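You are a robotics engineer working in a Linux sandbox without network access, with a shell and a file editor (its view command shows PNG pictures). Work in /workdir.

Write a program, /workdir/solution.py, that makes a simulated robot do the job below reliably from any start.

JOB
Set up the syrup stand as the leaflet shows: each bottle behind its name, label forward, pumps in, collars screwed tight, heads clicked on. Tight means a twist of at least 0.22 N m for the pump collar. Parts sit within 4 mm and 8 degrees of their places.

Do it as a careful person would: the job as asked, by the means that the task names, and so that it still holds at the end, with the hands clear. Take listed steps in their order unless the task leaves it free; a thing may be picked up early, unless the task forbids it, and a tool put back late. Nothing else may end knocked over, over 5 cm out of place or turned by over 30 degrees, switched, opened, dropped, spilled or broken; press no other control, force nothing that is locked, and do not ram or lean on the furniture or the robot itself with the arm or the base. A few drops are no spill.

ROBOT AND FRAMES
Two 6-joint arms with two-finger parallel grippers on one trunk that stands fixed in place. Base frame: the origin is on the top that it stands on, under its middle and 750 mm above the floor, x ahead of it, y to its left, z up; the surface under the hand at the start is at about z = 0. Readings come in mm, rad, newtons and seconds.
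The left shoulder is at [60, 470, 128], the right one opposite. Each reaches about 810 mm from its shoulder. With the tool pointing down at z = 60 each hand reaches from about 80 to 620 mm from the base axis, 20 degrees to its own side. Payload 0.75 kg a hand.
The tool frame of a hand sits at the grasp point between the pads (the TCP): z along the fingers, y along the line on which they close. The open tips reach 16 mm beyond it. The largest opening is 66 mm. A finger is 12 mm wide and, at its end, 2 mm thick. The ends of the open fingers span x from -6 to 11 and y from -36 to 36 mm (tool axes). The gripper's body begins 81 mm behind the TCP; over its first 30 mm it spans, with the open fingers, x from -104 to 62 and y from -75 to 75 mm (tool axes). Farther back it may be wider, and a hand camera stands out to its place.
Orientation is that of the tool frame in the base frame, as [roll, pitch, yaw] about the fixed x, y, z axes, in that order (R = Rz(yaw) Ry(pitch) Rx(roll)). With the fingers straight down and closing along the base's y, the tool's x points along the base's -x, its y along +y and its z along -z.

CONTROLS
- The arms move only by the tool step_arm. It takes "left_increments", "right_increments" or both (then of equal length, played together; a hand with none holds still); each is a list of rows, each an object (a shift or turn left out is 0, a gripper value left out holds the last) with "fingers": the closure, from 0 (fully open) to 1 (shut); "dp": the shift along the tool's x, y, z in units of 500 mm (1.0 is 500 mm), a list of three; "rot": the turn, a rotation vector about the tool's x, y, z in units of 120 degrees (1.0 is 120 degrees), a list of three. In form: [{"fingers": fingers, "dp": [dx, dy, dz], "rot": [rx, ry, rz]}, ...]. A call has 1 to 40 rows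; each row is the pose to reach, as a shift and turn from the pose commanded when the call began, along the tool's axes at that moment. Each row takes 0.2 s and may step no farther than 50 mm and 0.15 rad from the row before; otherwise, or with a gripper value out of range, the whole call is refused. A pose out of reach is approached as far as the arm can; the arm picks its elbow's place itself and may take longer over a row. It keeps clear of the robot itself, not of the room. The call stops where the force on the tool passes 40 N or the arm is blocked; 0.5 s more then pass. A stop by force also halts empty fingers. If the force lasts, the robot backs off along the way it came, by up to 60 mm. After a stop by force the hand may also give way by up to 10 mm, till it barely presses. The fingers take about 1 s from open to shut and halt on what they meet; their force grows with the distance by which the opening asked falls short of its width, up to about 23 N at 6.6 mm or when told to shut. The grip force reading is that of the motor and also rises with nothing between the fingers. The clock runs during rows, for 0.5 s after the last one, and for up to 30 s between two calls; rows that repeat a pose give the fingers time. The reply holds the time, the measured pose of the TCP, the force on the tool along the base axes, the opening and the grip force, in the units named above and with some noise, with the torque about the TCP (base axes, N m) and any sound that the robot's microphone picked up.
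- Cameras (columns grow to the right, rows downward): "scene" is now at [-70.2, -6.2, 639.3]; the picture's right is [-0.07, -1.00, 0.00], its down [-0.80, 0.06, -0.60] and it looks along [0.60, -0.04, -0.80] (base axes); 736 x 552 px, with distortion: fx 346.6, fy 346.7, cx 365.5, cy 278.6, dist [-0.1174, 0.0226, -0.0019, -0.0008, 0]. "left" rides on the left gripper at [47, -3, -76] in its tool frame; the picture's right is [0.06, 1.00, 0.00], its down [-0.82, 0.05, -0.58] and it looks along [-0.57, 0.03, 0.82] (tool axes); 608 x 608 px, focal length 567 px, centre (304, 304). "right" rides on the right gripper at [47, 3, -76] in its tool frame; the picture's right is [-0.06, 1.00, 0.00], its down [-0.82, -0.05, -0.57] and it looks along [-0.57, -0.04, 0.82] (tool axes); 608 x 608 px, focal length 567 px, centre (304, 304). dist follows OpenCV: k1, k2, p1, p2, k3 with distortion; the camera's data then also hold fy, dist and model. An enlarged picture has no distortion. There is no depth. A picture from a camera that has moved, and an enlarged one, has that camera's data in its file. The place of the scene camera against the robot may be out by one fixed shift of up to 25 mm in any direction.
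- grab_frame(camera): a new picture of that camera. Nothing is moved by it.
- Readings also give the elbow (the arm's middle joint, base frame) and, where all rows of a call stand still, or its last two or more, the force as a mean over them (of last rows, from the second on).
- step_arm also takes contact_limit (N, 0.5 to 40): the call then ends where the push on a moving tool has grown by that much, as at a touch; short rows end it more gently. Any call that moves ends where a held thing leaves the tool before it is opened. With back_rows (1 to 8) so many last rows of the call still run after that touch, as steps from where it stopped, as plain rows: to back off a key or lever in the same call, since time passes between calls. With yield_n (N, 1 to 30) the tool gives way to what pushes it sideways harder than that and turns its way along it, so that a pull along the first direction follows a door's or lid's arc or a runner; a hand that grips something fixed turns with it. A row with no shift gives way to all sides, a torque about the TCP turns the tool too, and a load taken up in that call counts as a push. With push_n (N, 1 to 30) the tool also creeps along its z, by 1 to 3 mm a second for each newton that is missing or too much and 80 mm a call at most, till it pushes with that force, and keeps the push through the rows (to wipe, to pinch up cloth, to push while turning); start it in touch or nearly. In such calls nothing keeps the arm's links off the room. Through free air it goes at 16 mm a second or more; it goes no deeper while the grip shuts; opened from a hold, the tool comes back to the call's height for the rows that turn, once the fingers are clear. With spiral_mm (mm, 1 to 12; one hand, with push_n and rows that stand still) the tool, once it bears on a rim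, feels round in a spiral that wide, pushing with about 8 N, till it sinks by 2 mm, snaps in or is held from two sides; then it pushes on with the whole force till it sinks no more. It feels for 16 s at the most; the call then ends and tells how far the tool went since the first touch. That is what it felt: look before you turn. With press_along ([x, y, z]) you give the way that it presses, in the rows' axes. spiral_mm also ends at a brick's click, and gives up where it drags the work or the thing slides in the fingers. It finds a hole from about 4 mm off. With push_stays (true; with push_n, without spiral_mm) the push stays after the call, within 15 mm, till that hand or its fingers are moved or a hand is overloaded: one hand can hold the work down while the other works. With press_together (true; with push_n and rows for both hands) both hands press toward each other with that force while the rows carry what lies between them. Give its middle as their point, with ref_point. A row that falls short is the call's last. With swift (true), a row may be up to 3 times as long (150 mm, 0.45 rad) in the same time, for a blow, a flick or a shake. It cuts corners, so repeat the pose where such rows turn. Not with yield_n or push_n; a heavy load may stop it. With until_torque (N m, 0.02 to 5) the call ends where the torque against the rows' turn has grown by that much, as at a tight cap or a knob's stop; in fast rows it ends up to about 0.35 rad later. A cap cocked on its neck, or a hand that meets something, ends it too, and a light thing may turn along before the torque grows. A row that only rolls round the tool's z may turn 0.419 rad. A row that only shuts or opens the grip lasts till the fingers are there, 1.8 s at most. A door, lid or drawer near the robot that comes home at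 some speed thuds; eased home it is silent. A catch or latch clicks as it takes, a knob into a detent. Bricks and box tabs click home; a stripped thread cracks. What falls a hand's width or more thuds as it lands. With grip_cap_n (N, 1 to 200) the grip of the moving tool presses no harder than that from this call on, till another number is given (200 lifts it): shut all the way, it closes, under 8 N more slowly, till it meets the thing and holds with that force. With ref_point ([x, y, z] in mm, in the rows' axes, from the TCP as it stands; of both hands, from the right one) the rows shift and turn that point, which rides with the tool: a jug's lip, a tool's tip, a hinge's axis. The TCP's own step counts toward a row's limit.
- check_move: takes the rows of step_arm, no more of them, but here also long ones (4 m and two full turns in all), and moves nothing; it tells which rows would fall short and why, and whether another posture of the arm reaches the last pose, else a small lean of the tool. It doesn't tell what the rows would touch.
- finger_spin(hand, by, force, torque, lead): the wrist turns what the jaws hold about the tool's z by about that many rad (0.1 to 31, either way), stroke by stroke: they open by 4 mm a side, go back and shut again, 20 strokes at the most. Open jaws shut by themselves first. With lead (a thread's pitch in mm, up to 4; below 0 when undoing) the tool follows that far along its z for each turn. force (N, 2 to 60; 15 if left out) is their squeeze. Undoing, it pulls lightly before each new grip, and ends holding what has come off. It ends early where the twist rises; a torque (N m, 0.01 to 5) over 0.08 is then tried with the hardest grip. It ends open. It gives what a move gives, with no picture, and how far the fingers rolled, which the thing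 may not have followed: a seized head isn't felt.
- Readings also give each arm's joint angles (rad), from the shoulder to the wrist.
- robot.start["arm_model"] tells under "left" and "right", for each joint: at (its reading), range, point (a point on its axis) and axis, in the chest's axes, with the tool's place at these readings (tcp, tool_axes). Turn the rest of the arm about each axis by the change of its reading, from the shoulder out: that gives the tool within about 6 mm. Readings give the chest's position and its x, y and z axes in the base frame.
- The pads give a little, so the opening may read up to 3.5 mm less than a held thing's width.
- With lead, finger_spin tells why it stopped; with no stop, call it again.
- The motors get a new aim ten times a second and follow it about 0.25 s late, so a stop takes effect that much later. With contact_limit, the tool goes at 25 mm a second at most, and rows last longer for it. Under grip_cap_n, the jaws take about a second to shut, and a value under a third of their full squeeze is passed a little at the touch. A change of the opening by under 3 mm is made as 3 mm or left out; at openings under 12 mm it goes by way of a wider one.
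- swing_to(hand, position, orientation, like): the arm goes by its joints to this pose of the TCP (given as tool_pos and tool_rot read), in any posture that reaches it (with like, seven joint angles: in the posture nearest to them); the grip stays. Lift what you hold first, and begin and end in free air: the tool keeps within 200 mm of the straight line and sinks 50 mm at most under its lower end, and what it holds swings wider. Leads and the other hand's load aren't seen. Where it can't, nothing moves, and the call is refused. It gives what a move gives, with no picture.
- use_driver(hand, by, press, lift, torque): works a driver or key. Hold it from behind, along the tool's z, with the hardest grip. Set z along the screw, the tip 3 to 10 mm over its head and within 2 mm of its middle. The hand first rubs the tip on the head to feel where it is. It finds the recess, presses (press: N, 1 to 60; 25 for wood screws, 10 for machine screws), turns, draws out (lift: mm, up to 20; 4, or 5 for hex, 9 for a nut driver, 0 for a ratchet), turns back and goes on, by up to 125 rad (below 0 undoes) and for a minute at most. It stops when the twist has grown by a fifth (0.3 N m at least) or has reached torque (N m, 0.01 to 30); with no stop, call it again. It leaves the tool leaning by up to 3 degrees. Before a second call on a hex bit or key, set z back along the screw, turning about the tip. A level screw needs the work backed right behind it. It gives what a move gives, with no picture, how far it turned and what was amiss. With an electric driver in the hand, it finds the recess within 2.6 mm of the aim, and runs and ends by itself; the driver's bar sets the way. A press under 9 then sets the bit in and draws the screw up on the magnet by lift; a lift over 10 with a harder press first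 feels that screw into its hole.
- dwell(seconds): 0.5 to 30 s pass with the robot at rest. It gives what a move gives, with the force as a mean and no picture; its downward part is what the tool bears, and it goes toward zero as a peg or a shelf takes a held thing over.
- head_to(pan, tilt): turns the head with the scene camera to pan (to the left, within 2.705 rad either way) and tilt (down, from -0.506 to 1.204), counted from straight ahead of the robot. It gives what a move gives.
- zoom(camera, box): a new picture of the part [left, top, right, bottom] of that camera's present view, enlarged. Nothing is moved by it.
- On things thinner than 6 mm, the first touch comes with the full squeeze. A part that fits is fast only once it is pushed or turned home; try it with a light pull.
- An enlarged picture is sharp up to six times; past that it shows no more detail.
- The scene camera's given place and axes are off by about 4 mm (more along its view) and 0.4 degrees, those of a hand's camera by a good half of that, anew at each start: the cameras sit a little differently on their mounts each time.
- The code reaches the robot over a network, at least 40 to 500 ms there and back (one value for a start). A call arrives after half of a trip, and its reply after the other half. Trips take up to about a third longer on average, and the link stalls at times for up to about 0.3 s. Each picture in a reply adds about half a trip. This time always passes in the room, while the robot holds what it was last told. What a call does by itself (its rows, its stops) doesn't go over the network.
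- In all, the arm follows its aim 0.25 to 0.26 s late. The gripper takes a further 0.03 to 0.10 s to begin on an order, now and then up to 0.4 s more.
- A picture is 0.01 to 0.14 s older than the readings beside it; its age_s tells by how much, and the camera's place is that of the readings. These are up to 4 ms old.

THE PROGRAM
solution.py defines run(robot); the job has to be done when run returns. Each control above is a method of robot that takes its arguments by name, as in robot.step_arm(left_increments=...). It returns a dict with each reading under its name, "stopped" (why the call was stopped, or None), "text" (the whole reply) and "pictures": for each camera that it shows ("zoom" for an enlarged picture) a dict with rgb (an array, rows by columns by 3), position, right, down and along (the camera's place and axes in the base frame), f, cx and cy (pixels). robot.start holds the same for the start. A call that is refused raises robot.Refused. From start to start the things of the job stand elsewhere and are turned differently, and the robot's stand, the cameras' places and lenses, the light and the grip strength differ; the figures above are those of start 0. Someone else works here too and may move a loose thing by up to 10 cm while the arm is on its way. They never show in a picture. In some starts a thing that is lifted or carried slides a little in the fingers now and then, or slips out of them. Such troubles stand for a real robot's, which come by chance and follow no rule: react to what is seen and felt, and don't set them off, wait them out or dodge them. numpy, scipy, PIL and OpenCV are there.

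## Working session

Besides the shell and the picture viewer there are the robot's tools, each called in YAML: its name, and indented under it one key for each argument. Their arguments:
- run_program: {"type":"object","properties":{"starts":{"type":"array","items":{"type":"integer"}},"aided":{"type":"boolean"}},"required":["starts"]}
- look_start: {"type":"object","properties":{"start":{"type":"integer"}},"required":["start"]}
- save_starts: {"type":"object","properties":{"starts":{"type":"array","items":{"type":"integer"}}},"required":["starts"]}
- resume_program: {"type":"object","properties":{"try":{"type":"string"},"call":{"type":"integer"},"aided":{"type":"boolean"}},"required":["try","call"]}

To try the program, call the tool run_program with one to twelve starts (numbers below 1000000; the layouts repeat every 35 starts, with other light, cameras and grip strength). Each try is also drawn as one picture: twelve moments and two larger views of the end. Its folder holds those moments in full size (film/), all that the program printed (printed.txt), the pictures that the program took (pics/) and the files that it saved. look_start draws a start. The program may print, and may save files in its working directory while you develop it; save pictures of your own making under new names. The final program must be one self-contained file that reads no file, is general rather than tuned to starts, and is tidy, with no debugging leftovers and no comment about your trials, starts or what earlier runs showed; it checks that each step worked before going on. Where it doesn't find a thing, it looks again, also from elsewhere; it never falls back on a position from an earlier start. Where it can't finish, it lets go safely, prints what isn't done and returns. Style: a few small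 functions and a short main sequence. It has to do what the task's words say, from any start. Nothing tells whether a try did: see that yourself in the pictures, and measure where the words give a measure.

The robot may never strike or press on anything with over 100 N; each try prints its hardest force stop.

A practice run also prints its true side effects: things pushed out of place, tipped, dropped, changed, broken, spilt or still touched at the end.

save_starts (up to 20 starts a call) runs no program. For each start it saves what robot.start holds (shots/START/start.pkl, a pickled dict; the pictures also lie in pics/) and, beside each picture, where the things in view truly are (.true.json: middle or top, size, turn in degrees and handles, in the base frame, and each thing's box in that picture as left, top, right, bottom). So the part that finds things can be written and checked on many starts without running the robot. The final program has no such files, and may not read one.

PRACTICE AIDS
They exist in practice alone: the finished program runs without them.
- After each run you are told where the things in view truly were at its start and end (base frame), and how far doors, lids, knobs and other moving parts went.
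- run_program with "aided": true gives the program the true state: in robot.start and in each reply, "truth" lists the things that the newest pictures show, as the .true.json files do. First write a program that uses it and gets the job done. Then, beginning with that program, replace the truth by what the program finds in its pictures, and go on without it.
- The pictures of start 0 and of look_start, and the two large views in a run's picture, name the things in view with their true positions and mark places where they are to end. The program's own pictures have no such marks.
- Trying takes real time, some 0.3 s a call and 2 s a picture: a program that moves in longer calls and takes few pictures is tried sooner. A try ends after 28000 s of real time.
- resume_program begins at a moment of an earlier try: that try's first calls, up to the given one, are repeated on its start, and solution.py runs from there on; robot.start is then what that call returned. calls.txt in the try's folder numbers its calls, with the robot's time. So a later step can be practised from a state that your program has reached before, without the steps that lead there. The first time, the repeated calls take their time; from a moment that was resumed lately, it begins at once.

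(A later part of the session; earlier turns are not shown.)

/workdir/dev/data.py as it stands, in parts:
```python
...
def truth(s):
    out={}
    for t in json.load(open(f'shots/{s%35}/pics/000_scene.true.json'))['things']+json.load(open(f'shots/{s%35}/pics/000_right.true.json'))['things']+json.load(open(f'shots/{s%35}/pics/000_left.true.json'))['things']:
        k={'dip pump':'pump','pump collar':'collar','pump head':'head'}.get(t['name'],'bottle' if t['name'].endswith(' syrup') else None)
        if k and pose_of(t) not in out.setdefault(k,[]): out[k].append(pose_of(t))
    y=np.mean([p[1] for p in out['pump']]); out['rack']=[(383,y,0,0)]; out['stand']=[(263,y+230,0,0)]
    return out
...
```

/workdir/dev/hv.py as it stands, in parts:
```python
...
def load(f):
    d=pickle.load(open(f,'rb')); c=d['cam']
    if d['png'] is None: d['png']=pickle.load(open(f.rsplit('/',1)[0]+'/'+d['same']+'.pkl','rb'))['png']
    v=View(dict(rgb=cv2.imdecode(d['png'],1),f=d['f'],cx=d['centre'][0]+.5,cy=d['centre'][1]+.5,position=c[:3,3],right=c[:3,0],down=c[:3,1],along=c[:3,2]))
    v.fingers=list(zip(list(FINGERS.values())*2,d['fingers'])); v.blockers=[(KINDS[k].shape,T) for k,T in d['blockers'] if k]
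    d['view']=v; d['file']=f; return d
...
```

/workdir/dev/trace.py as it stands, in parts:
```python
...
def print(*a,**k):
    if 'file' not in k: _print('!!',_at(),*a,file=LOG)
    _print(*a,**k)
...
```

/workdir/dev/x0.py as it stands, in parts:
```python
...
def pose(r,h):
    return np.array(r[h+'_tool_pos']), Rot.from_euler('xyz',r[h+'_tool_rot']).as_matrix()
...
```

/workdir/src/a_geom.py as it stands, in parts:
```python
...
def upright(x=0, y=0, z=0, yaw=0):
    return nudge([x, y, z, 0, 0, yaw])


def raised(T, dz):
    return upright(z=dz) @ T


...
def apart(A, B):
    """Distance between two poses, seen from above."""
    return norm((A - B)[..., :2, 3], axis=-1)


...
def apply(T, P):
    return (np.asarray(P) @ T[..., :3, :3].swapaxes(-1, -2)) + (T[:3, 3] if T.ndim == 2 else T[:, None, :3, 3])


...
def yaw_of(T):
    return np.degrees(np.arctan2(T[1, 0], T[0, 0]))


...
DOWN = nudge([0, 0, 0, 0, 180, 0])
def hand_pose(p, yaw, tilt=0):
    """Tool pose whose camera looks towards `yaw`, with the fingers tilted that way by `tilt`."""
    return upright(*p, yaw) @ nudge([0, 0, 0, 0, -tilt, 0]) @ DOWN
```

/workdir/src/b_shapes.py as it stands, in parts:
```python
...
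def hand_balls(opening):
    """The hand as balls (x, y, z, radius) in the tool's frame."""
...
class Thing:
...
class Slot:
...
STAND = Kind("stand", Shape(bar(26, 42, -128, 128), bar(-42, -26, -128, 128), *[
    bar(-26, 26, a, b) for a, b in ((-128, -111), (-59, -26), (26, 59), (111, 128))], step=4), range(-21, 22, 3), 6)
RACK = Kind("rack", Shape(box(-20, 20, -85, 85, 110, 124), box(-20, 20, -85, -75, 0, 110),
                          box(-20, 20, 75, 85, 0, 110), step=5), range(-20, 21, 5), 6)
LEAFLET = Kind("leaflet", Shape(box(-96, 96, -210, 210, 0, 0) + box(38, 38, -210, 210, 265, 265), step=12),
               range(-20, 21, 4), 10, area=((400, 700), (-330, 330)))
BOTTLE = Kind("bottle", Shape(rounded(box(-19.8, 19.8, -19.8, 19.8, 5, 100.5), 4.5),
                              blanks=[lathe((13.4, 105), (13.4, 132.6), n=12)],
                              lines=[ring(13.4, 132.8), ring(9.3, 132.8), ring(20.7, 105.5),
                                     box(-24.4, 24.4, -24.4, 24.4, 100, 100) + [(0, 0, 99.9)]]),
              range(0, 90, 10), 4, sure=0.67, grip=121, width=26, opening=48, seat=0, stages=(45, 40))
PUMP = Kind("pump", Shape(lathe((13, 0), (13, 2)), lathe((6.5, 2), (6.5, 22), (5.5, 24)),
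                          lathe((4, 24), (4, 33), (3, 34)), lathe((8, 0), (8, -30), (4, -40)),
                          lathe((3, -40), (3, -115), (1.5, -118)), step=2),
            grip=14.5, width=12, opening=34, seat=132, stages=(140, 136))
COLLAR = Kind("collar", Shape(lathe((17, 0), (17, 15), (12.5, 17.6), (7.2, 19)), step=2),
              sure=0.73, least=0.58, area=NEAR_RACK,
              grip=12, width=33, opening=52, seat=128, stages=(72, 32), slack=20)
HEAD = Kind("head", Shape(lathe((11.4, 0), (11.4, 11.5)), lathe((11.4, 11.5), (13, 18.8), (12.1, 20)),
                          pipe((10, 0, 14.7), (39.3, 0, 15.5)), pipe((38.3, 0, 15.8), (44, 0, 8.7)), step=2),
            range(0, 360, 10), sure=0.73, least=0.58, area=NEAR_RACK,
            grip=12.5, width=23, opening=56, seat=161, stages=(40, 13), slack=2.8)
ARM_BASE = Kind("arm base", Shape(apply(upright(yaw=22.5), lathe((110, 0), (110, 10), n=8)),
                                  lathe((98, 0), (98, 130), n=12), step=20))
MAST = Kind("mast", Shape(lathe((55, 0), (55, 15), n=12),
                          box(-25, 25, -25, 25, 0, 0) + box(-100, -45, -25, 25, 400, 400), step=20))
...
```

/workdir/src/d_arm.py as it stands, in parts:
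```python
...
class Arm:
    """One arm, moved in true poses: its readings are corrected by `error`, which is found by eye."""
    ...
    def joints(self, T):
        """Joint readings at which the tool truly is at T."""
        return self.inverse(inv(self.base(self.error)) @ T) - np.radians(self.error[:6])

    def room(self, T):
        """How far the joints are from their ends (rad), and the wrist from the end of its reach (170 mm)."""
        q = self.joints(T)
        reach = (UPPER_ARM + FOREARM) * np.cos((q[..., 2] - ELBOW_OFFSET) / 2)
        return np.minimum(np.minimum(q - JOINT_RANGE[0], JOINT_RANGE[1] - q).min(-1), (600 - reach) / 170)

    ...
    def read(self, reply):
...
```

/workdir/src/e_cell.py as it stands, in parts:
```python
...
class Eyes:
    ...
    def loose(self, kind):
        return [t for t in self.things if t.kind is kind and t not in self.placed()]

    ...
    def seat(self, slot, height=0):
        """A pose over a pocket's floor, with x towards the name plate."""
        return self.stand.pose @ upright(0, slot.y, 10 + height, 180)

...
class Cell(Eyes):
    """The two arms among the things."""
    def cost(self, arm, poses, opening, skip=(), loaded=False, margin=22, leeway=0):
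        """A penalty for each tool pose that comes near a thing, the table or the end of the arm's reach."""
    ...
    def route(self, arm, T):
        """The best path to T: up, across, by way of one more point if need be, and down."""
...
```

```bash
cd /workdir; awk '/== .* bottle in 85/{p=1} p' runs/035_start187/log.txt | sed -E 's/moved \[[^]]*\] \[[^]]*\]//; s/ +/ /g' | cut -c1-160 | head -70
```

```text
== #156 t354 bottle in 85
 #157 t367 travel right (271.3 -225.6 215.0 yaw 48 tilt 0)
#158 t367 FOUND bottle []
 #159 t373 travel right (308.8 -429.9 215.0 yaw 7 tilt 0)
#160 t373 FOUND bottle []
 #161 t376 travel right (221.5 -389.0 215.0 yaw 23 tilt 15)
#162 t376 FOUND bottle []
 #163 t381 travel right (258.6 -290.7 215.0 yaw 40 tilt 0)
#164 t381 FOUND bottle []
 #166 t391 travel left (123.6 67.6 215.0 yaw -80 tilt 0)
#167 t391 FOUND bottle []
 #168 t395 travel left (206.4 239.8 215.0 yaw -56 tilt 0)
#169 t395 FOUND bottle []
 #171 t404 travel right (158.4 -456.7 215.0 yaw 3 tilt 15)
#172 t404 FOUND bottle []
 #174 t412 travel left (62.5 251.0 215.0 yaw -87 tilt 0)
#175 t412 FOUND bottle []
 #176 t417 travel left (258.0 290.7 215.0 yaw -40 tilt 0)
#177 t417 FOUND bottle []
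 #179 t425 travel right (386.9 -256.4 215.0 yaw 32 tilt 15)
#180 t425 FOUND bottle []
 #182 t433 travel left (102.9 416.9 215.0 yaw -43 tilt 0)
#183 t433 FOUND bottle []
 #185 t440 travel right (211.7 -416.5 215.0 yaw 15 tilt 15)
#186 t440 FOUND bottle []
 #187 t446 travel right (88.8 47.3 215.0 yaw 86 tilt 15)
#188 t446 FOUND bottle []
 #190 t456 travel left (314.6 364.5 215.0 yaw -21 tilt 0)
#191 t456 FOUND bottle []
 #193 t466 travel right (46.9 -431.4 215.0 yaw 96 tilt 0)
#194 t466 FOUND bottle []
 #195 t473 travel right (309.8 -479.8 215.0 yaw -4 tilt 0)
#196 t473 FOUND bottle []
 #198 t480 travel left (256.6 107.1 215.0 yaw -60 tilt 0)
#199 t480 FOUND bottle []
 #201 t489 travel right (45.9 -399.7 215.0 yaw 45 tilt 0)
#202 t489 FOUND bottle []
 #203 t494 travel right (95.5 -357.1 215.0 yaw 68 tilt 0)
#204 t494 FOUND bottle [('(230.1 -216.6 0.6 yaw 54 lean 0.0)', 0.68, 114)]
 #205 t494 read_faces S o061_bottle (228.8 -220.4 0.4 yaw 54 lean 0.0) sup 0.46 ERR [-49. -58.7 -9.6] yaw -126 TILT 0
 faces {90: 0.0}
 #206 t499 travel right (117.1 -359.3 215.0 yaw 54 tilt 15)
 #207 t499 read_faces H o062_bottle (230.4 -219.0 0.2 yaw 55 lean 0.0) sup 0.54 ERR [-47.4 -57.4 -9.8] yaw -125 TILT 0
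 faces {90: 0.0, 180: 0.0}
 #209 t511 travel left (333.8 92.7 215.0 yaw -111 tilt 30)
 #210 t511 read_faces H o063_bottle (236.5 -220.0 1.3 yaw 55 lean 0.0) sup 0.31 ERR [-41.3 -58.4 -8.7] yaw -125 TILT 0
 faces {90: 0.0, 180: 0.0}
 #212 t526 travel right (372.8 -329.7 215.0 yaw 144 tilt 15)
 #213 t526 read_faces H o064_bottle (232.4 -212.3 1.0 yaw 53 lean 0.0) sup 0.43 ERR [-45.5 -50.7 -9. ] yaw -127 TILT 0
 faces {90: 0.0, 180: 0.0}
 #213 t526 PICK bottle (230.1 -216.6 0.6 yaw 54 lean 0.0) cost 14
 #215 t534 travel right (231.1 -207.4 174.5 yaw 84 tilt 10)
 #216 t534 sight H o065_bottle (230.3 -213.2 -0.0 yaw 57 lean 0.0) sup 0.50 ERR [-47.5 -51.5 -10. ] yaw -123 TILT 0
 #220 t540 creep 3 off [ 0.3 -0.7 0.1] z/F 17.1/3 9.9/3 0.1/3 lat 3.7 1.4 0.8
 #221 t540 sight H o066_bottle (231.0 -211.6 0.3 yaw 57 lean 0.0) sup 0.48 ERR [-46.8 -50. -9.7] yaw -123 TILT 0
 #223 t543 settle 2 [-0.5 0.2 1.5]
!! #224 t544 Trying again: the fingers missed a bottle.
 #228 t554 track S o067_stand (276.7 -77.7 0.0 yaw -0 lean 0.0) sup 0.92 
 #229 t554 track S o068_rack (397.2 -308.6 -0.6 yaw -0 lean 0.0) sup 0.77 
#231 t554 FOUND bottle []
== #231 t554 bottle in 85
 #232 t567 travel right (271.3 -225.6 215.0 yaw 48 tilt 0)
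#233 t567 FOUND bottle []
 #234 t572 travel right (308.8 -429.9 215.0 yaw 7 tilt 0)
#235 t572 FOUND bottle []
 #236 t576 travel right (221.5 -389.0 215.0 yaw 23 tilt 15)
#237 t576 FOUND bottle []
 #238 t580 travel right (258.6 -290.7 215.0 yaw 40 tilt 0)
#239 t580 FOUND bottle [('(281.3 -293.6 -2.3 yaw 1 lean 0.0)', 0.69, 28)]
 #240 t580 read_faces S o069_bottle (282.6 -292.7 -2.4 yaw 0 lean 0.0) sup 0.31 ERR [ 4.8 -131.1 -12.4] yaw -180 TILT 0
```

View /workdir/runs/035_start187/film.png

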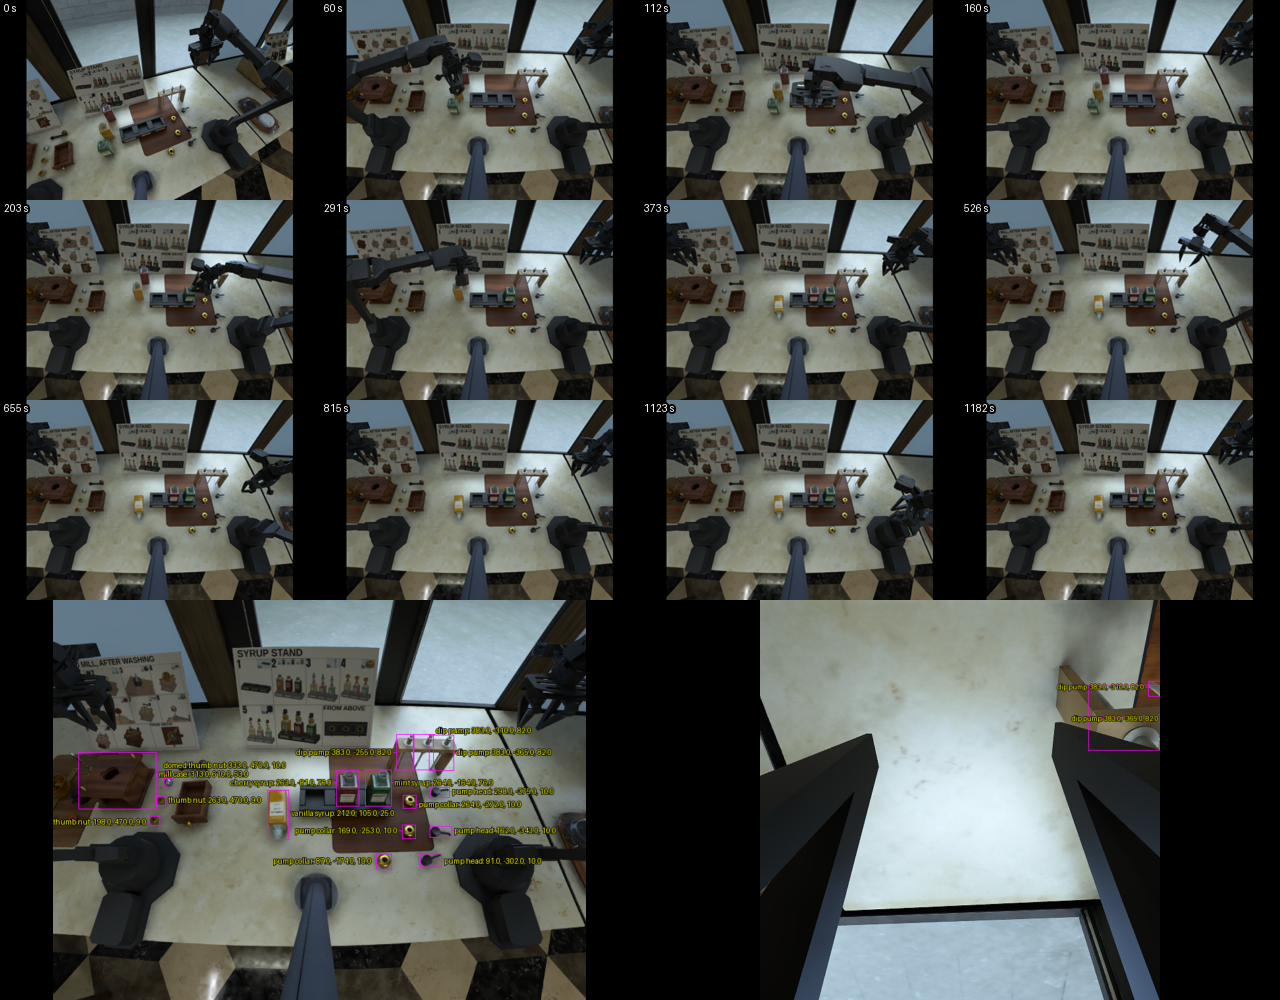

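```bash
cd /workdir; awk '/== .* bottle in 0/{p=1} /== .* bottle in 85/{p=0} p' runs/035_start187/log.txt | sed -E 's/moved \[[^]]*\] \[[^]]*\]//; s/ +/ /g' | cut -c1-170 | head -50; python3 - <<'E'
import ast
for l in open('runs/035_start187/truth.txt'):
    a=l.split(' ',3); n=int(a[0])
    if 85<n<135:
        T=ast.literal_eval(a[3]); print(a[:3],[(t['name'][:3],t['centre'],t['tilt']) for t in T if t['name'] in('vanilla syrup','cherry syrup')])
E
```

```text
== #84 t216 bottle in 0
 #85 t216 read_faces S o029_bottle (422.1 84.8 -1.2 yaw 6 lean 0.0) sup 0.72 ERR [ 0.3 0.4 -1.2] yaw 91 TILT 0
 faces {180: 0.0}
 #86 t226 travel left (394.2 266.5 215.0 yaw -84 tilt 15)
 #87 t226 read_faces H o030_bottle (422.1 82.7 -1.3 yaw 6 lean 0.0) sup 0.79 ERR [ 0.3 -1.7 -1.3] yaw 91 TILT 0
 faces {180: 0.0, 90: 0.0}
 #89 t238 travel right (432.1 -98.9 215.0 yaw 96 tilt 15)
 #90 t238 read_faces H o031_bottle (421.9 83.7 -0.6 yaw 5 lean 0.0) sup 0.78 ERR [ 0.1 -0.6 -0.6] yaw 90 TILT 0
 faces {180: 0.0, 90: 0.0, 270: 1.0}
 #90 t238 PICK bottle (421.6 84.4 -0.7 yaw -84 lean 0.0) cost 24
 #93 t252 travel left (394.2 81.6 168.0 yaw 6 tilt 30)
 #94 t252 sight H o032_bottle (420.5 83.6 -0.6 yaw -84 lean 0.0) sup 0.57 ERR [-1.3 -0.7 -0.6] yaw 1 TILT 0
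 #98 t258 creep 3 off [-0.9 -0.2 -0.8] z/F 15.3/4 7.5/2 -0.8/2 lat 8.3 3.2 0.9
 #99 t258 sight H o033_bottle (420.0 83.1 -0.3 yaw -85 lean 0.0) sup 0.58 ERR [-1.9 -1.2 -0.3] yaw -0 TILT 0
 #99 t258 settle 0 [ 0.1 0. -2.1]
 [101 step_arm t=263] stopped in row 7 (left hand): the held thing left the tool 
!! #101 t263 Trying again: a bottle has slipped from the fingers.
 #105 t271 track S o034_stand (276.7 -77.6 -0.0 yaw -0 lean 0.0) sup 0.92 
 #106 t271 track S o035_rack (397.2 -308.5 -0.6 yaw 0 lean 0.0) sup 0.81 
== #108 t271 bottle in 0
 #109 t271 read_faces S o036_bottle (419.1 87.1 -1.3 yaw -85 lean 0.0) sup 0.70 ERR [ 0.3 -0.3 -1.3] yaw 0 TILT 0
 faces {270: 0.0, 180: 0.0, 0: 1.0}
 #109 t271 PICK bottle (420.0 83.1 -0.3 yaw -85 lean 0.0) cost 31
 #112 t289 travel left (392.6 80.8 168.3 yaw -175 tilt 30)
 #113 t289 sight H o037_bottle (418.6 86.4 -0.0 yaw -86 lean 0.0) sup 0.81 ERR [-0.3 -1. -0. ] yaw -1 TILT 0
 #117 t295 creep 3 off [ 0.1 2. -3.3] z/F 14.0/2 8.8/3 -3.3/-1 lat 9.6 3.8 2.0
 #118 t295 sight H o038_bottle (418.6 86.5 0.0 yaw -85 lean 0.0) sup 0.75 ERR [-0.2 -0.9 0. ] yaw -0 TILT 0
 #120 t298 settle 2 [0.8 0.4 0. ]
 #124 t302 gauge S o039_bottle (414.7 91.5 34.2 yaw -85 lean 2.0) sup 0.63 ERR [ 1.8 0.9 -0.9] yaw 0 TILT 1
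 #124 t302 gauge S o040_bottle (414.7 90.5 33.9 yaw -85 lean 2.9) sup 0.61 ERR [ 2.8 -0.3 -1.1] yaw -0 TILT 1
 #124 t302 gauge H o041_bottle (413.3 90.7 34.8 yaw -85 lean 2.0) sup 0.68 ERR [ 0.4 0. -0.2] yaw -0 TILT 1
 #124 t302 gauge H o042_bottle (413.4 90.9 34.9 yaw -85 lean 2.0) sup 0.69 ERR [ 0.4 0. -0.1] yaw -0 TILT 1
 #124 t302 PICKED bottle left open 26.7 grip pt [-2.9 -0. 8.7]
 #126 t320 travel left (276.8 -75.7 185.0 yaw 90 tilt 31)
 #127 t320 track S o043_stand (276.6 -77.6 -0.0 yaw -0 lean 0.0) sup 0.86 ERR [-0.2 -0. -0. ] yaw 180 TILT 0
 #129 t320 gauge S o044_bottle (277.4 -66.6 52.4 yaw 180 lean 4.3) sup 0.77 ERR [-0.4 1.2 -0.8] yaw -0 TILT 4
 #129 t320 gauge S o045_bottle (277.8 -66.7 51.7 yaw -180 lean 4.4) sup 0.76 ERR [-0.1 1.1 -1.5] yaw 0 TILT 4
 #129 t320 gauge H o046_bottle (278.8 -67.4 52.3 yaw 180 lean 4.2) sup 0.57 ERR [ 0.9 0.4 -0.9] yaw -0 TILT 4
 #129 t320 gauge H o047_bottle (278.9 -67.4 52.2 yaw 180 lean 4.3) sup 0.56 ERR [ 1. 0.4 -0.9] yaw -0 TILT 4
 #129 t320 take_aim H o048_stand (276.8 -77.4 0.3 yaw -0 lean 0.0) sup 0.78 ERR [0. 0.2 0.3] yaw 180 TILT 0
 #133 t325 gauge S o049_bottle (275.8 -78.2 49.8 yaw -179 lean 0.1) sup 0.79 ERR [ 0. 0.4 -1.2] yaw 1 TILT 1
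 #133 t325 gauge S o050_bottle (275.7 -78.2 49.8 yaw -179 lean 0.1) sup 0.77 ERR [ 0. 0.4 -1.2] yaw 1 TILT 1
 #133 t325 gauge H o051_bottle (277.9 -78.5 49.7 yaw -180 lean 0.4) sup 0.54 ERR [ 1.7 0.1 -1.3] yaw 0 TILT 1
 #133 t325 gauge H o052_bottle (278.3 -78.5 49.6 yaw -180 lean 0.5) sup 0.59 ERR [ 1.9 0.1 -1.4] yaw 0 TILT 1
 #133 t325 settle 0 [ 0.2 -1.2 -0.6]
 #144 t340 creep 11 off [ 0.7 -0.7 3.1] z/F 38.5/-3 30.9/-2 24.5/-4 21.7/0 14.2/-5 11.0/-2 7.2/-1 4.8/-1 3.1/3 lat 0.4 0.2 0.7 0.6 1.0
 #146 t340 gauge S o053_bottle (276.0 -78.2 8.8 yaw -179 lean 0.8) sup 0.81 ERR [-0.2 0.8 -2.2] yaw 1 TILT 1
 #146 t340 gauge S o054_bottle (274.5 -77.6 8.1 yaw -179 lean 1.6) sup 0.74 ERR [-0.7 1. -3. ] yaw 1 TILT 1
 #146 t340 gauge H o055_bottle (277.9 -78.4 10.6 yaw -180 lean 0.5) sup 0.63 ERR [ 1.4 0.7 -0.4] yaw 0 TILT 1
 #146 t340 gauge H o056_bottle (278.1 -78.4 10.7 yaw -180 lean 0.5) sup 0.64 ERR [ 1.5 0.7 -0.3] yaw 0 TILT 1
['87', 'grab_frame', '226.3'] [('van', [293.0, 110.0, 66.0], 0), ('che', [408.0, 82.0, 66.0], 0)]
['90', 'grab_frame', '238.4'] [('van', [293.0, 110.0, 66.0], 0), ('che', [408.0, 82.0, 66.0], 0)]
['94', 'grab_frame', '252.2'] [('van', [293.0, 110.0, 66.0], 0), ('che', [408.0, 82.0, 66.0], 0)]
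['99', 'grab_frame', '258.4'] [('van', [293.0, 110.0, 66.0], 0), ('che', [408.0, 82.0, 66.0], 0)]
['105', 'zoom', '271.1'] [('van', [293.0, 110.0, 66.0], 0), ('che', [405.0, 85.0, 66.0], 0)]
['106', 'zoom', '271.1'] [('van', [293.0, 110.0, 66.0], 0), ('che', [405.0, 85.0, 66.0], 0)]
['107', 'zoom', '271.1'] [('van', [293.0, 110.0, 66.0], 0), ('che', [405.0, 85.0, 66.0], 0)]
['108', 'zoom', '271.1'] [('van', [293.0, 110.0, 66.0], 0), ('che', [405.0, 85.0, 66.0], 0)]
['109', 'zoom', '271.1'] [('van', [293.0, 110.0, 66.0], 0), ('che', [405.0, 85.0, 66.0], 0)]
['113', 'grab_frame', '288.8'] [('van', [293.0, 110.0, 66.0], 0), ('che', [405.0, 85.0, 66.0], 0)]
['118', 'grab_frame', '295.0'] [('van', [293.0, 110.0, 66.0], 0), ('che', [405.0, 85.0, 66.0], 0)]
['123', 'grab_frame', '301.5'] [('van', [293.0, 110.0, 66.0], 0), ('che', [401.0, 87.0, 101.0], 1)]
['124', 'zoom', '301.5'] [('van', [293.0, 110.0, 66.0], 0), ('che', [401.0, 87.0, 101.0], 1)]
['127', 'zoom', '319.9'] [('van', [212.0, 105.0, 25.0], 90), ('che', [263.0, -75.0, 119.0], 4)]
['128', 'grab_frame', '319.9'] [('van', [212.0, 105.0, 25.0], 90), ('che', [263.0, -75.0, 119.0], 4)]
['129', 'zoom', '319.9'] [('van', [212.0, 105.0, 25.0], 90), ('che', [263.0, -75.0, 119.0], 4)]
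['132', 'grab_frame', '325.2'] [('van', [212.0, 105.0, 25.0], 90), ('che', [262.0, -81.0, 117.0], 1)]
['133', 'zoom', '325.2'] [('van', [212.0, 105.0, 25.0], 90), ('che', [262.0, -81.0, 117.0], 1)]
```

```bash
cd /workdir; grep -E '^(#)?12[1-6] ' runs/035_start187/moves.txt | cut -c1-420; grep -E 'FOUND bottle' runs/035_start187/log.txt | head -2 | cut -c1-250; cat dev/rec.py | head -40; ls runs/035_start187/state*; grep -E '^ *12[4-6]' runs/035_start187/calls.txt | cut -c1-200
```

```text
121 step_arm left 2 [405.3, 87.7, 130.7] [-0.4, 0.7, -0.3] [0.22, 0.04, 0.07] 26.7 33.1 
122 step_arm left 7 [403.1, 89.6, 165.1] [2.3, -2.8, -10.7] [-0.15, -0.18, -0.11] 26.7 32.9 
125 step_arm left 32 [201.0, 183.5, 235.5] [6.8, -10.9, -1.7] [0.31, 0.03, -0.05] 26.7 32.8 
126 step_arm left 32 [264.5, -72.8, 179.0] [4.4, -9.7, -1.6] [0.25, 0.02, -0.05] 26.7 32.4 
#7 t4 FOUND bottle [('(421.6 84.4 -0.7 yaw 6 lean 0.0)', 0.89, 356), ('(213.5 127.7 -0.2 yaw -2 lean 0.0)', 0.82, 142), ('(305.6 112.2 0.2 yaw 4 lean 0.0)', 0.79, 48)]
#155 t354 FOUND bottle []


import pickle, time, re
np.set_printoptions(suppress=True, linewidth=200, precision=2)
LOG = open('log.txt', 'w', buffering=1)
CALLS = open('moves.txt', 'w', buffering=1)
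TRUTH = open('truth.txt', 'w', buffering=1)
def log(*a):
    print(*[np.round(x, 2) if isinstance(x, (float, np.floating)) else x for x in a], file=LOG)
class Rec:
    """dev: records all calls"""
    def __init__(s, robot):
        s.robot, s.start, s.Refused = robot, robot.start, robot.Refused
        s.last = None; s.n = 0; s.clock = 0; s.truth = robot.start.get('truth')
    def __getattr__(s, name):
        def call(**kw):
            s.n += 1
            r = getattr(s.robot, name)(**kw)
            s.last = r; s.clock = r.get('clock', s.clock)
            if r.get('truth') and r.get('pictures'):
                s.truth = r['truth']
                print(s.n, name, s.clock, repr(s.truth), file=TRUTH)
            if 'left_tool_pos' in r:
                for h in ('left','right'):
                    if h+'_increments' in kw: print(s.n,name,h,len(kw[h+'_increments']),r[h+'_tool_pos'],r[h+'_ft_force'],r[h+'_moment'],r[h+'_opening'],r[h+'_gripper_force'],r['stopped'] or '',file=CALLS)
            extra = [l for l in r['text'].split('\n') if l and not l.startswith(('left_', 'right_', 'chest', 'head pan', 'clock', 'left joints', 'right joints', 'stops so far', 'taken', 'truth')) and 'of its own' not in l]
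            if extra and name != 'check_move': log('      [%d %s t=%.0f]' % (s.n, name, s.clock), ' | '.join(extra).replace('the force on the tool changed by as much as was asked','CONTACT').split('; the commanded')[0][:160], 'SNAP' if 'snap' in r['text'] else '', re.findall('heard.*', r['text']) or '')
            return r
        return call
def overlay(v, items, s=1.5, im=None):
    if im is None: im = cv2.resize((255*(v.rgb/255.)**.6).astype(np.uint8), None, fx=s, fy=s, interpolation=cv2.INTER_CUBIC)
    for n, (shape, M) in enumerate(items):
        Q = apply(M, shape.points[shape.outline(inv(M)[:3, 3])])
        for a, b in v.pixels(Q[v.shows(Q)]):
            cv2.circle(im, (int(round(((a+.5)*s-.5)*16)), int(round(((b+.5)*s-.5)*16))), 10, [(255,255,0),(0,255,255),(255,0,255)][n % 3], -1, cv2.LINE_AA, 4)
    return im
runs/035_start187/state0038.pkl
runs/035_start187/state0084.pkl
runs/035_start187/state0108.pkl
runs/035_start187/state0156.pkl
runs/035_start187/state0231.pkl
runs/035_start187/state0261.pkl
runs/035_start187/state0291.pkl
runs/035_start187/state0353.pkl
runs/035_start187/state0383.pkl
124 302.0 s zoom
125 312.8 s step_arm
126 319.9 s step_arm
```

```bash
cd /workdir; cat > dev/st.py <<'E'
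import glob,pickle,sys,time,types
exec(''.join(open(f).read() for f in sorted(glob.glob('src/*.py'))))
np.set_printoptions(suppress=True,precision=1,linewidth=200)
KINDS={k.name:k for k in (STAND,RACK,LEAFLET,BOTTLE,PUMP,COLLAR,HEAD,ARM_BASE,MAST)}
def state(f):
    S=pickle.load(open(f,'rb')); c=Cell.__new__(Cell); c.arms=[]
    for name,v in zip(('left','right'),S['arms']):
        a=Arm.__new__(Arm); a.name=name; a.shoulder,a.error,a.spread,a.way,a.mount,a.friction=v; a.load=a.held=a.origin=a.goal=None; a.opening=66
        a.q=a.joints(hand_pose([320,np.sign(a.shoulder[1])*480,280],0)); c.arms.append(a)
    c.things=[Thing(KINDS[t[0]],*t[1:]) for t in S['things']]
    c.slots=[Slot(y,h,[c.things[i] for i in p],d) for y,h,p,d in S['slots']]; c.sunk=S['sunk']; c.stand=c.things[S['stand']]; c.rack=c.things[S['rack']]; c.mistaken=[]
    return c
def gaps(c,arm,poses):
    balls=hand_balls(arm.opening); out=[]
    for B in (balls,np.pad(apply(arm.held, arm.load.kind.shape.sparse), ((0, 0), (0, 1)))) if arm.load else (balls,):
        out.append((c.gaps(apply(poses,B[:,:3]),arm.load)-B[:,3]).min(1))
    return np.array(out).T
E
cat > tmp/r187.py <<'E'
exec(open('dev/st.py').read())
c=state('runs/035_start187/state0108.pkl'); arm=c.arms[0]
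b=min(c.loose(BOTTLE),key=lambda t:apart(t.pose,upright(420,83))); b.pose=upright(413.4,90.9,34.9,-85)
T0=b.pose@upright(z=121)@upright(yaw=-90)@hand_pose([0,0,0],0,-30)@upright(z=-8.7)
for tilt in (30,-30):
    T0=b.pose@hand_pose([0,0,121],-90,tilt)@upright(z=-8.7); print(tilt,T0[:3,3])
T0=b.pose@hand_pose([0,0,121],-90,-30)@upright(z=-8.7)
arm.q=arm.joints(T0); arm.load=b; arm.held=inv(T0)@b.pose; arm.opening=26.7
T=raised(c.seat(c.slots[1]),45)@inv(arm.held); print(T[:3,3],arm.q,arm.joints(T))
p=c.route(arm,T); G=gaps(c,arm,p); C=c.cost(arm,p,26.7,loaded=True,leeway=1)
for P,g,k,r in zip(p,G,C,arm.room(p)): print(P[:3,3],'%.0f'%yaw_of(P@DOWN),(P@arm.held)[:3,3],g,'%.0f %.2f'%(k,r),arm.joints(P))
E
python3 tmp/r187.py | awk 'NR<4 || NR%2==0'
```

```text
30 [417.7  91.3 163.4]
-30 [409.1  90.5 163.4]
[276.8 -73.3 183.5] [-1.   0.4  1.4  0.5  1.2  1.9] [-1.1  0.5  1.1 -0.2  1.1 -2.7]
[409.1  90.5 170.7] -175 [413.4  90.9  42.1] [30.  61.5] 0 0.54 [-1.   0.4  1.4  0.5  1.2  1.9]
[409.1  90.5 206.8] -175 [413.4  90.9  78.3] [30.  61.5] 0 0.45 [-1.   0.4  1.3  0.5  1.3  1.9]
[409.1  90.5 228.5] -175 [413.4  90.9 100. ] [30.  61.5] 0 0.39 [-1.   0.4  1.2  0.5  1.4  2. ]
[401.   94.4 228.5] -170 [405.2  95.2 100. ] [30.  51.8] 0 0.38 [-1.   0.4  1.2  0.5  1.5  1.9]
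[384.8 102.1 228.5] -159 [388.8 103.7 100. ] [30.  32.5] 0 0.36 [-1.1  0.4  1.2  0.5  1.6  1.7]
[368.6 109.8 228.5] -148 [372.3 112.1 100. ] [30.  14.1] 6 0.34 [-1.1  0.4  1.1  0.5  1.7  1.5]
[352.4 117.5 228.5] -137 [355.6 120.5 100. ] [30.   1.3] 112 0.32 [-1.1  0.4  1.1  0.5  1.8  1.3]
[336.2 125.2 228.5] -126 [338.8 128.7 100. ] [30.  -4.7] 244 0.25 [-1.1  0.4  1.1  0.5  1.9  1.1]
[320.  132.9 228.5] -116 [321.9 136.9 100. ] [30.  -4.7] 257 0.16 [-1.1  0.4  1.1  0.5  2.   1. ]
[303.8 140.7 228.5] -105 [304.9 144.9 100. ] [30.  -4.7] 273 0.09 [-1.1  0.4  1.1  0.4  2.1  0.8]
[287.6 148.4 228.5] -94 [287.9 152.7 100. ] [30.  -2.6] 235 0.04 [-1.1  0.4  1.1  0.3  2.1  0.6]
[271.4 156.1 228.5] -83 [270.9 160.4 100. ] [30.  9.] 86 0.01 [-1.1  0.4  1.1  0.2  2.1  0.4]
[255.2 163.8 228.5] -72 [253.9 167.9 100. ] [30.  22.1] 61 -0.00 [-1.1  0.3  1.2  0.1  2.2  0.2]
[239.  171.5 228.5] -61 [236.9 175.3 100. ] [30. 38.] 56 0.02 [-1.1  0.3  1.3  0.   2.1 -0. ]
[222.8 179.2 228.5] -51 [220.  182.6 100. ] [30.  57.5] 45 0.05 [-1.   0.2  1.3 -0.1  2.1 -0.2]
[209.3 185.7 228.5] -42 [206.  188.6 100. ] [30. 70.] 34 0.09 [-1.   0.2  1.4 -0.1  2.1 -0.4]
[207.6 183.3 228.5] -38 [204.1 186.  100. ] [30. 70.] 31 0.10 [-1.   0.2  1.4 -0.2  2.  -0.4]
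[212.4 165.3 228.5] -29 [208.6 167.4 100. ] [30.  59.7] 27 0.12 [-1.   0.2  1.4 -0.2  2.  -0.6]
[218.3 143.6 228.5] -18 [214.2 144.9 100. ] [30.  47.2] 20 0.15 [-1.   0.3  1.3 -0.3  2.  -0.8]
[224.1 121.9 228.5] -7 [219.8 122.4 100. ] [30.  39.8] 11 0.20 [-1.   0.3  1.3 -0.4  1.9 -0.9]
[230.  100.2 228.5] 3 [225.7  99.9 100. ] [30.  36.2] 3 0.27 [-1.   0.3  1.2 -0.4  1.9 -1.1]
[235.8  78.5 228.5] 14 [231.6  77.4 100. ] [30.  32.6] 0 0.35 [-1.   0.3  1.2 -0.5  1.8 -1.3]
[241.7  56.8 228.5] 25 [237.8  55.  100. ] [30.  36.8] 0 0.40 [-1.   0.3  1.2 -0.5  1.7 -1.5]
[247.6  35.1 228.5] 36 [244.   32.6 100. ] [30.  45.3] 0 0.38 [-1.   0.4  1.2 -0.5  1.6 -1.6]
[253.4  13.5 228.5] 47 [250.4  10.3 100. ] [30.  60.1] 0 0.37 [-1.   0.4  1.2 -0.5  1.5 -1.8]
[259.3  -8.2 228.5] 57 [256.9 -11.9 100. ] [30.  66.5] 0 0.35 [-1.   0.4  1.1 -0.5  1.4 -2. ]
[265.1 -29.9 228.5] 68 [263.5 -34.  100. ] [30.  66.5] 0 0.32 [-1.1  0.4  1.1 -0.4  1.3 -2.2]
[271.  -51.6 228.5] 79 [270.1 -55.9 100. ] [30.  57.7] 3 0.28 [-1.1  0.4  1.  -0.3  1.3 -2.5]
[275.8 -69.7 228.5] 88 [275.7 -74.  100. ] [30.  41.2] 7 0.23 [-1.1  0.5  1.  -0.2  1.2 -2.7]
[276.8 -73.3 221. ] 90 [276.8 -77.6  92.5] [30.  37.8] 6 0.24 [-1.1  0.5  1.  -0.2  1.2 -2.7]
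[276.8 -73.3 191. ] 90 [276.8 -77.6  62.5] [30. 29.] 3 0.27 [-1.1  0.5  1.1 -0.2  1.1 -2.7]
```

```bash
cd /workdir; cat dev/plan_test.py; ls shots | head -50 | tr '\n' ' '
```

```text
import sys,glob
exec(open('dev/data.py').read().replace("('a_geom','b_shapes','c_fit')","('a_geom','b_shapes','c_fit','d_arm','e_cell','f_job')"))
LEAF=pickle.load(open('tmp/leaf.pkl','rb'))
class Mock:
    def __init__(s,n): s.start=pickle.load(open(f'shots/{n}/start.pkl','rb'))
def make(n):
    c=Cell(Mock(n)); tr=truth(n)
    c.stand=Thing(STAND,upright(*tr['stand'][0])); c.things=[c.stand,Thing(RACK,upright(*tr['rack'][0])),Thing(LEAFLET,LEAF.get(n%35,upright(548,0)))]
    for k in (BOTTLE,PUMP,COLLAR,HEAD): c.things+=[Thing(k,upright(*q)) for q in tr[k.name]]
    c.rack=c.things[1]; c.slots=[Slot(y,0) for y in (-85,0,85)]; return c
def go(c,arm,T):
    try: path=c.route(arm,T); cost=c.cost(arm,path,arm.opening,loaded=bool(arm.load)).sum(); r='%.0f/%d'%(cost,len(path))
    except Trouble: r='NOWAY'
    arm.q=arm.joints(T); return r
def pick(c,t,goal):
    cost,arm,G,H=c.plan(t,t.pose,goal); k=t.kind
    if cost>BLOCKED: raise Trouble('reach')
    arm.opening=k.opening
    a=go(c,arm,t.pose@G@upright(z=-HOVER)); arm.q=arm.joints(raised(t.pose@G,k.stages[0])); arm.load,arm.held,arm.opening=t,inv(H),k.width
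    gap=22-(80*c.site_cost(arm,k,t.pose,G[None])[0])**(1/3)
    OUT.append('%s%.0f t%.0f g%.0f%s %s'%(arm.name[0].upper(),cost,lean_of(G@DOWN),gap,'' if np.allclose(G,H) else ' skew',a)); return arm
def place(c,arm,goal,base=None):
    t=arm.load; k=t.kind; G=inv(arm.held)
    if len(k.yaws)==1:
        turns=np.array([upright(yaw=y) for y in YAWS]); goal=goal@turns[np.argmin(c.site_cost(arm,k,goal,turns@G))]
    b=go(c,arm,raised(goal,k.stages[0])@G); t.pose=goal; arm.load=None; arm.q=arm.joints(goal@G@upright(z=-HOVER))
    OUT.append(b+(' |' if base else ' @%s %.0f,%.0f;'%(k.name,*goal[:2,3])))
def sight(*a): pass
for n in map(int,sys.argv[1:]):
    c=make(n); t0=time.time(); print('layout',n,'stand',c.stand.pose[1,3])
    for k in (BOTTLE,PUMP,COLLAR,HEAD):
        OUT=[]
        for i,slot in (list(enumerate(c.slots)) if k is BOTTLE else list(enumerate(c.slots))[::-1]):
            try:
                if k is BOTTLE: make_room(c,slot)
                put_on(c,c.loose(k)[-1] if k is BOTTLE else easiest(c,k,slot),slot)
            except Trouble as e: OUT.append('FAIL %s |'%e)
        print('  ',k.name,' '.join(OUT),'%.0fs'%(time.time()-t0))
0 1 10 11 12 13 14 15 16 17 18 19 2 20 21 22 23 24 25 26 27 28 29 3 30 31 32 33 34 4 5 6 7 8 9 
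```

```bash
cd /workdir; python3 tmp/summ.py 'runs/035*' | grep -v twist; python3 tmp/summ.py 'runs/035*' | grep twist | sed 's/ *twist//' | tr '\n' ';' | sed 's/heard snap snap snap//g'; echo; for s in 178:missed 186:'met something'; do r=${s%%:*}; echo "-- $r"; grep -B7 -A1 -m1 "${s#*:}" runs/035_start$r/log.txt | sed -E 's/moved \[[^]]*\] \[[^]]*\]//; s/ +/ /g' | cut -c1-170; done
```

```text
035_start176  b:1 b:-1 b:0 p:0 p:-1 p:1 c:! a collar is not where it ! c:0 c:-1 c:16 h:2 h:1 h:1, 
035_start178  b:-1 b:-0 b:-1 p:1 p:-1 p:! the fingers missed a pump! p:-2 c:1 c:16 c:0 h:1 h:0 h:2, 
035_start180  b:0 b:1 b:0 p:-0 p:-2 p:-1 c:0 c:0 c:-0 h:1 h:0 h:-0, 
035_start182  b:-1 b:-1 b:2 p:-0 p:-1 p:-1 c:0 c:-0 c:0 h:! a head is not where it sh! h:1 h:2 h:0, 
035_start184  b:-0 b:0 b:3 p:0 p:-1 p:-0 c:! a collar is not where it ! c:16 c:16 c:-0 h:1 h:0 h:3,-0,! a head did not point forw! 
035_start186  b:0 b:1 b:4 p:-0 p:-1 p:-0 c:0 c:-0 c:0 h:3 h:! the fingers met something! h:1 h:-0, 
035_start187  b:-0 b:! a bottle has slipped from! b:-1 b:! the fingers missed a bott! b:! a bottle is not where it ! b:! a bottle is not where it ! b:! a bottle is not where it ! b:! a bottle is not where it ! b:!!! #459 t1174 Stopped: a b! 
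035_start188  b:-1 b:1 b:-1 p:-1 p:-1 p:0 c:16 c:0 c:1 h:-0 h:-0 h:-0,! a head did not point forw! 
035_start191  b:-0 b:-0 b:-1 p:-1 p:-1 p:-1 c:! a collar is not where it ! c:0 c:-0 c:0 h:-0 h:2 h:-1, 
035_start192  b:0 b:-1 b:2 p:-0 p:-2 p:-2 c:0 c:-0 c:15 h:0 h:1 h:-2, 
035_start194  b:-1 b:0 b:1 p:-0 p:-2 p:-2 c:1 c:-0 c:0 h:1 h:1 h:-0, 
035_start195  b:-1 b:1 b:1 p:-0 p:-1 p:-2 c:1 c:-0 c:1 h:2 h:0 h:1, 
 0.45-0.04/3 0.36--0.03/3 0.50-0.04/3 ; 0.38-0.02/3 0.37-0.02/3 0.41-0.05/3 ; 0.38--0.01/3 0.40-0.04/3 0.37-0.04/3 ; 0.43--0.01/3 0.38-0.03/3 0.35--0.01/3 ; 0.36-0.03/3 0.47-0.03/3 0.38--0.01/3 ; 0.37--0.01/3 0.33-0.00/3 0.44-0.01/3 ;  heard ; 0.39-0.04/3 0.37-0.01/3 0.35-0.02/3 ; 0.39-0.05/3 0.45-0.01/3 0.38-0.04/3 ; 0.42-0.03/3 0.39--0.03/3 0.50-0.05/3 ; 0.44-0.02/3 0.32--0.02/3 0.37--0.00/3 ; 0.37-0.03/3 0.31--0.04/3 0.40-0.01/3 ;
-- 178
== #262 t538 pump in -85
 #262 t538 PICK pump (389.6 -221.5 123.3 yaw 0 lean 0.0) cost 51
 #264 t547 travel right (389.6 -221.5 190.8 yaw 0 tilt 0)
 #265 t547 sight H o106_pump (389.7 -222.0 122.5 yaw 0 lean 0.0) sup 0.81 ERR [ 0.2 -1. -1.5] yaw 0 TILT 0
 #269 t554 creep 3 off [ 1. -0.3 -0. ] z/F 18.5/4 9.5/4 -0.0/4 lat 0.9 0.7 1.1
 #270 t554 sight H o107_pump (389.6 -221.9 122.8 yaw 0 lean 0.0) sup 0.78 ERR [ 0.1 -0.9 -1.2] yaw 0 TILT 0
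 #270 t554 settle 0 [ 0.7 -0.1 -0.6]
!! #271 t556 Trying again: the fingers missed a pump.
 #275 t565 track S o108_stand (269.5 -46.0 0.0 yaw -0 lean 0.0) sup 0.93 
-- 186
== #555 t996 head on 0
 #555 t996 PICK head (72.7 -325.5 -0.2 yaw -69 lean 0.0) cost 38
 #557 t1007 travel right (67.9 -317.5 65.1 yaw 121 tilt 10)
 #558 t1007 sight H o191_head (73.3 -325.1 -1.0 yaw -70 lean 0.0) sup 0.75 ERR [-0.4 1.3 -1. ] yaw 0 TILT 0
 [561 step_arm t=1012] right hand out of reach, approached as far as the arm can: row 2 (row 2: the arm would meet the robot's body; short by 8.0 mm and 0.0 rad) 
 [562 step_arm t=1014] right hand out of reach, approached as far as the arm can: row 2 (row 2: the arm would meet the robot's body; short by 8.0 mm and 0.0 rad) 
 #562 t1014 creep 3 off [-2.2 4.5 19.4] z/F 19.6/5 19.5/2 19.4/2 lat 5.5 5.2 5.0
!! #562 t1014 Trying again: the fingers met something on their way to a head.
 #566 t1025 track S o192_stand (274.4 -83.0 0.0 yaw -0 lean 0.0) sup 0.93 
```

```bash
cd /workdir; grep -E '^27[0-3] ' runs/035_start178/moves.txt; echo; grep -hE 'step_arm (left|right) 2 ' runs/03[35]*/moves.txt | awk '{o=$(NF-1); f=$NF; if (f+0>25 && o+0<20) print o, f}' | sort -n | awk '{c[$1]++} END{for(k in c) print k, c[k]}' | sort -n | tr '\n' ';'; echo; grep -h 'out of reach' runs/029*/log.txt runs/03[35]*/log.txt | cut -c1-200; grep -l 'out of reach' runs/029*/log.txt runs/03[35]*/log.txt
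```

```text
271 step_arm right 2 [386.0, -203.9, 140.1] [-2.8, -1.6, 0.7] [0.16, -0.13, -0.02] 23.9 32.8 
272 step_arm right 2 [386.2, -204.9, 139.7] [2.7, 1.6, 2.5] [-0.06, 0.19, -0.05] 39.8 0.1 
273 step_arm right 8 [386.4, -205.0, 214.2] [1.0, 0.5, -5.2] [0.2, -0.08, 0.01] 39.8 0.1 

11.4 4;11.5 148;11.6 84;11.7 46;
      [520 step_arm t=798] right hand out of reach, approached as far as the arm can: row 1 (row 1: the arm can't take that pose from this posture; short by 0.0 mm and 0.052 rad)  
      [104 step_arm t=266] right hand out of reach, approached as far as the arm can: row 1 (row 1: the arm would meet the robot's body; short by 5.0 mm and 0.0 rad)  
      [508 step_arm t=907] right hand out of reach, approached as far as the arm can: row 1 (row 1: the arm can't take that pose from this posture; short by 0.0 mm and 0.052 rad)  
      [561 step_arm t=1012] right hand out of reach, approached as far as the arm can: row 2 (row 2: the arm would meet the robot's body; short by 8.0 mm and 0.0 rad)  
      [562 step_arm t=1014] right hand out of reach, approached as far as the arm can: row 2 (row 2: the arm would meet the robot's body; short by 8.0 mm and 0.0 rad)  
runs/033_start154/log.txt
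runs/033_start155/log.txt
runs/035_start184/log.txt
runs/035_start186/log.txt
```

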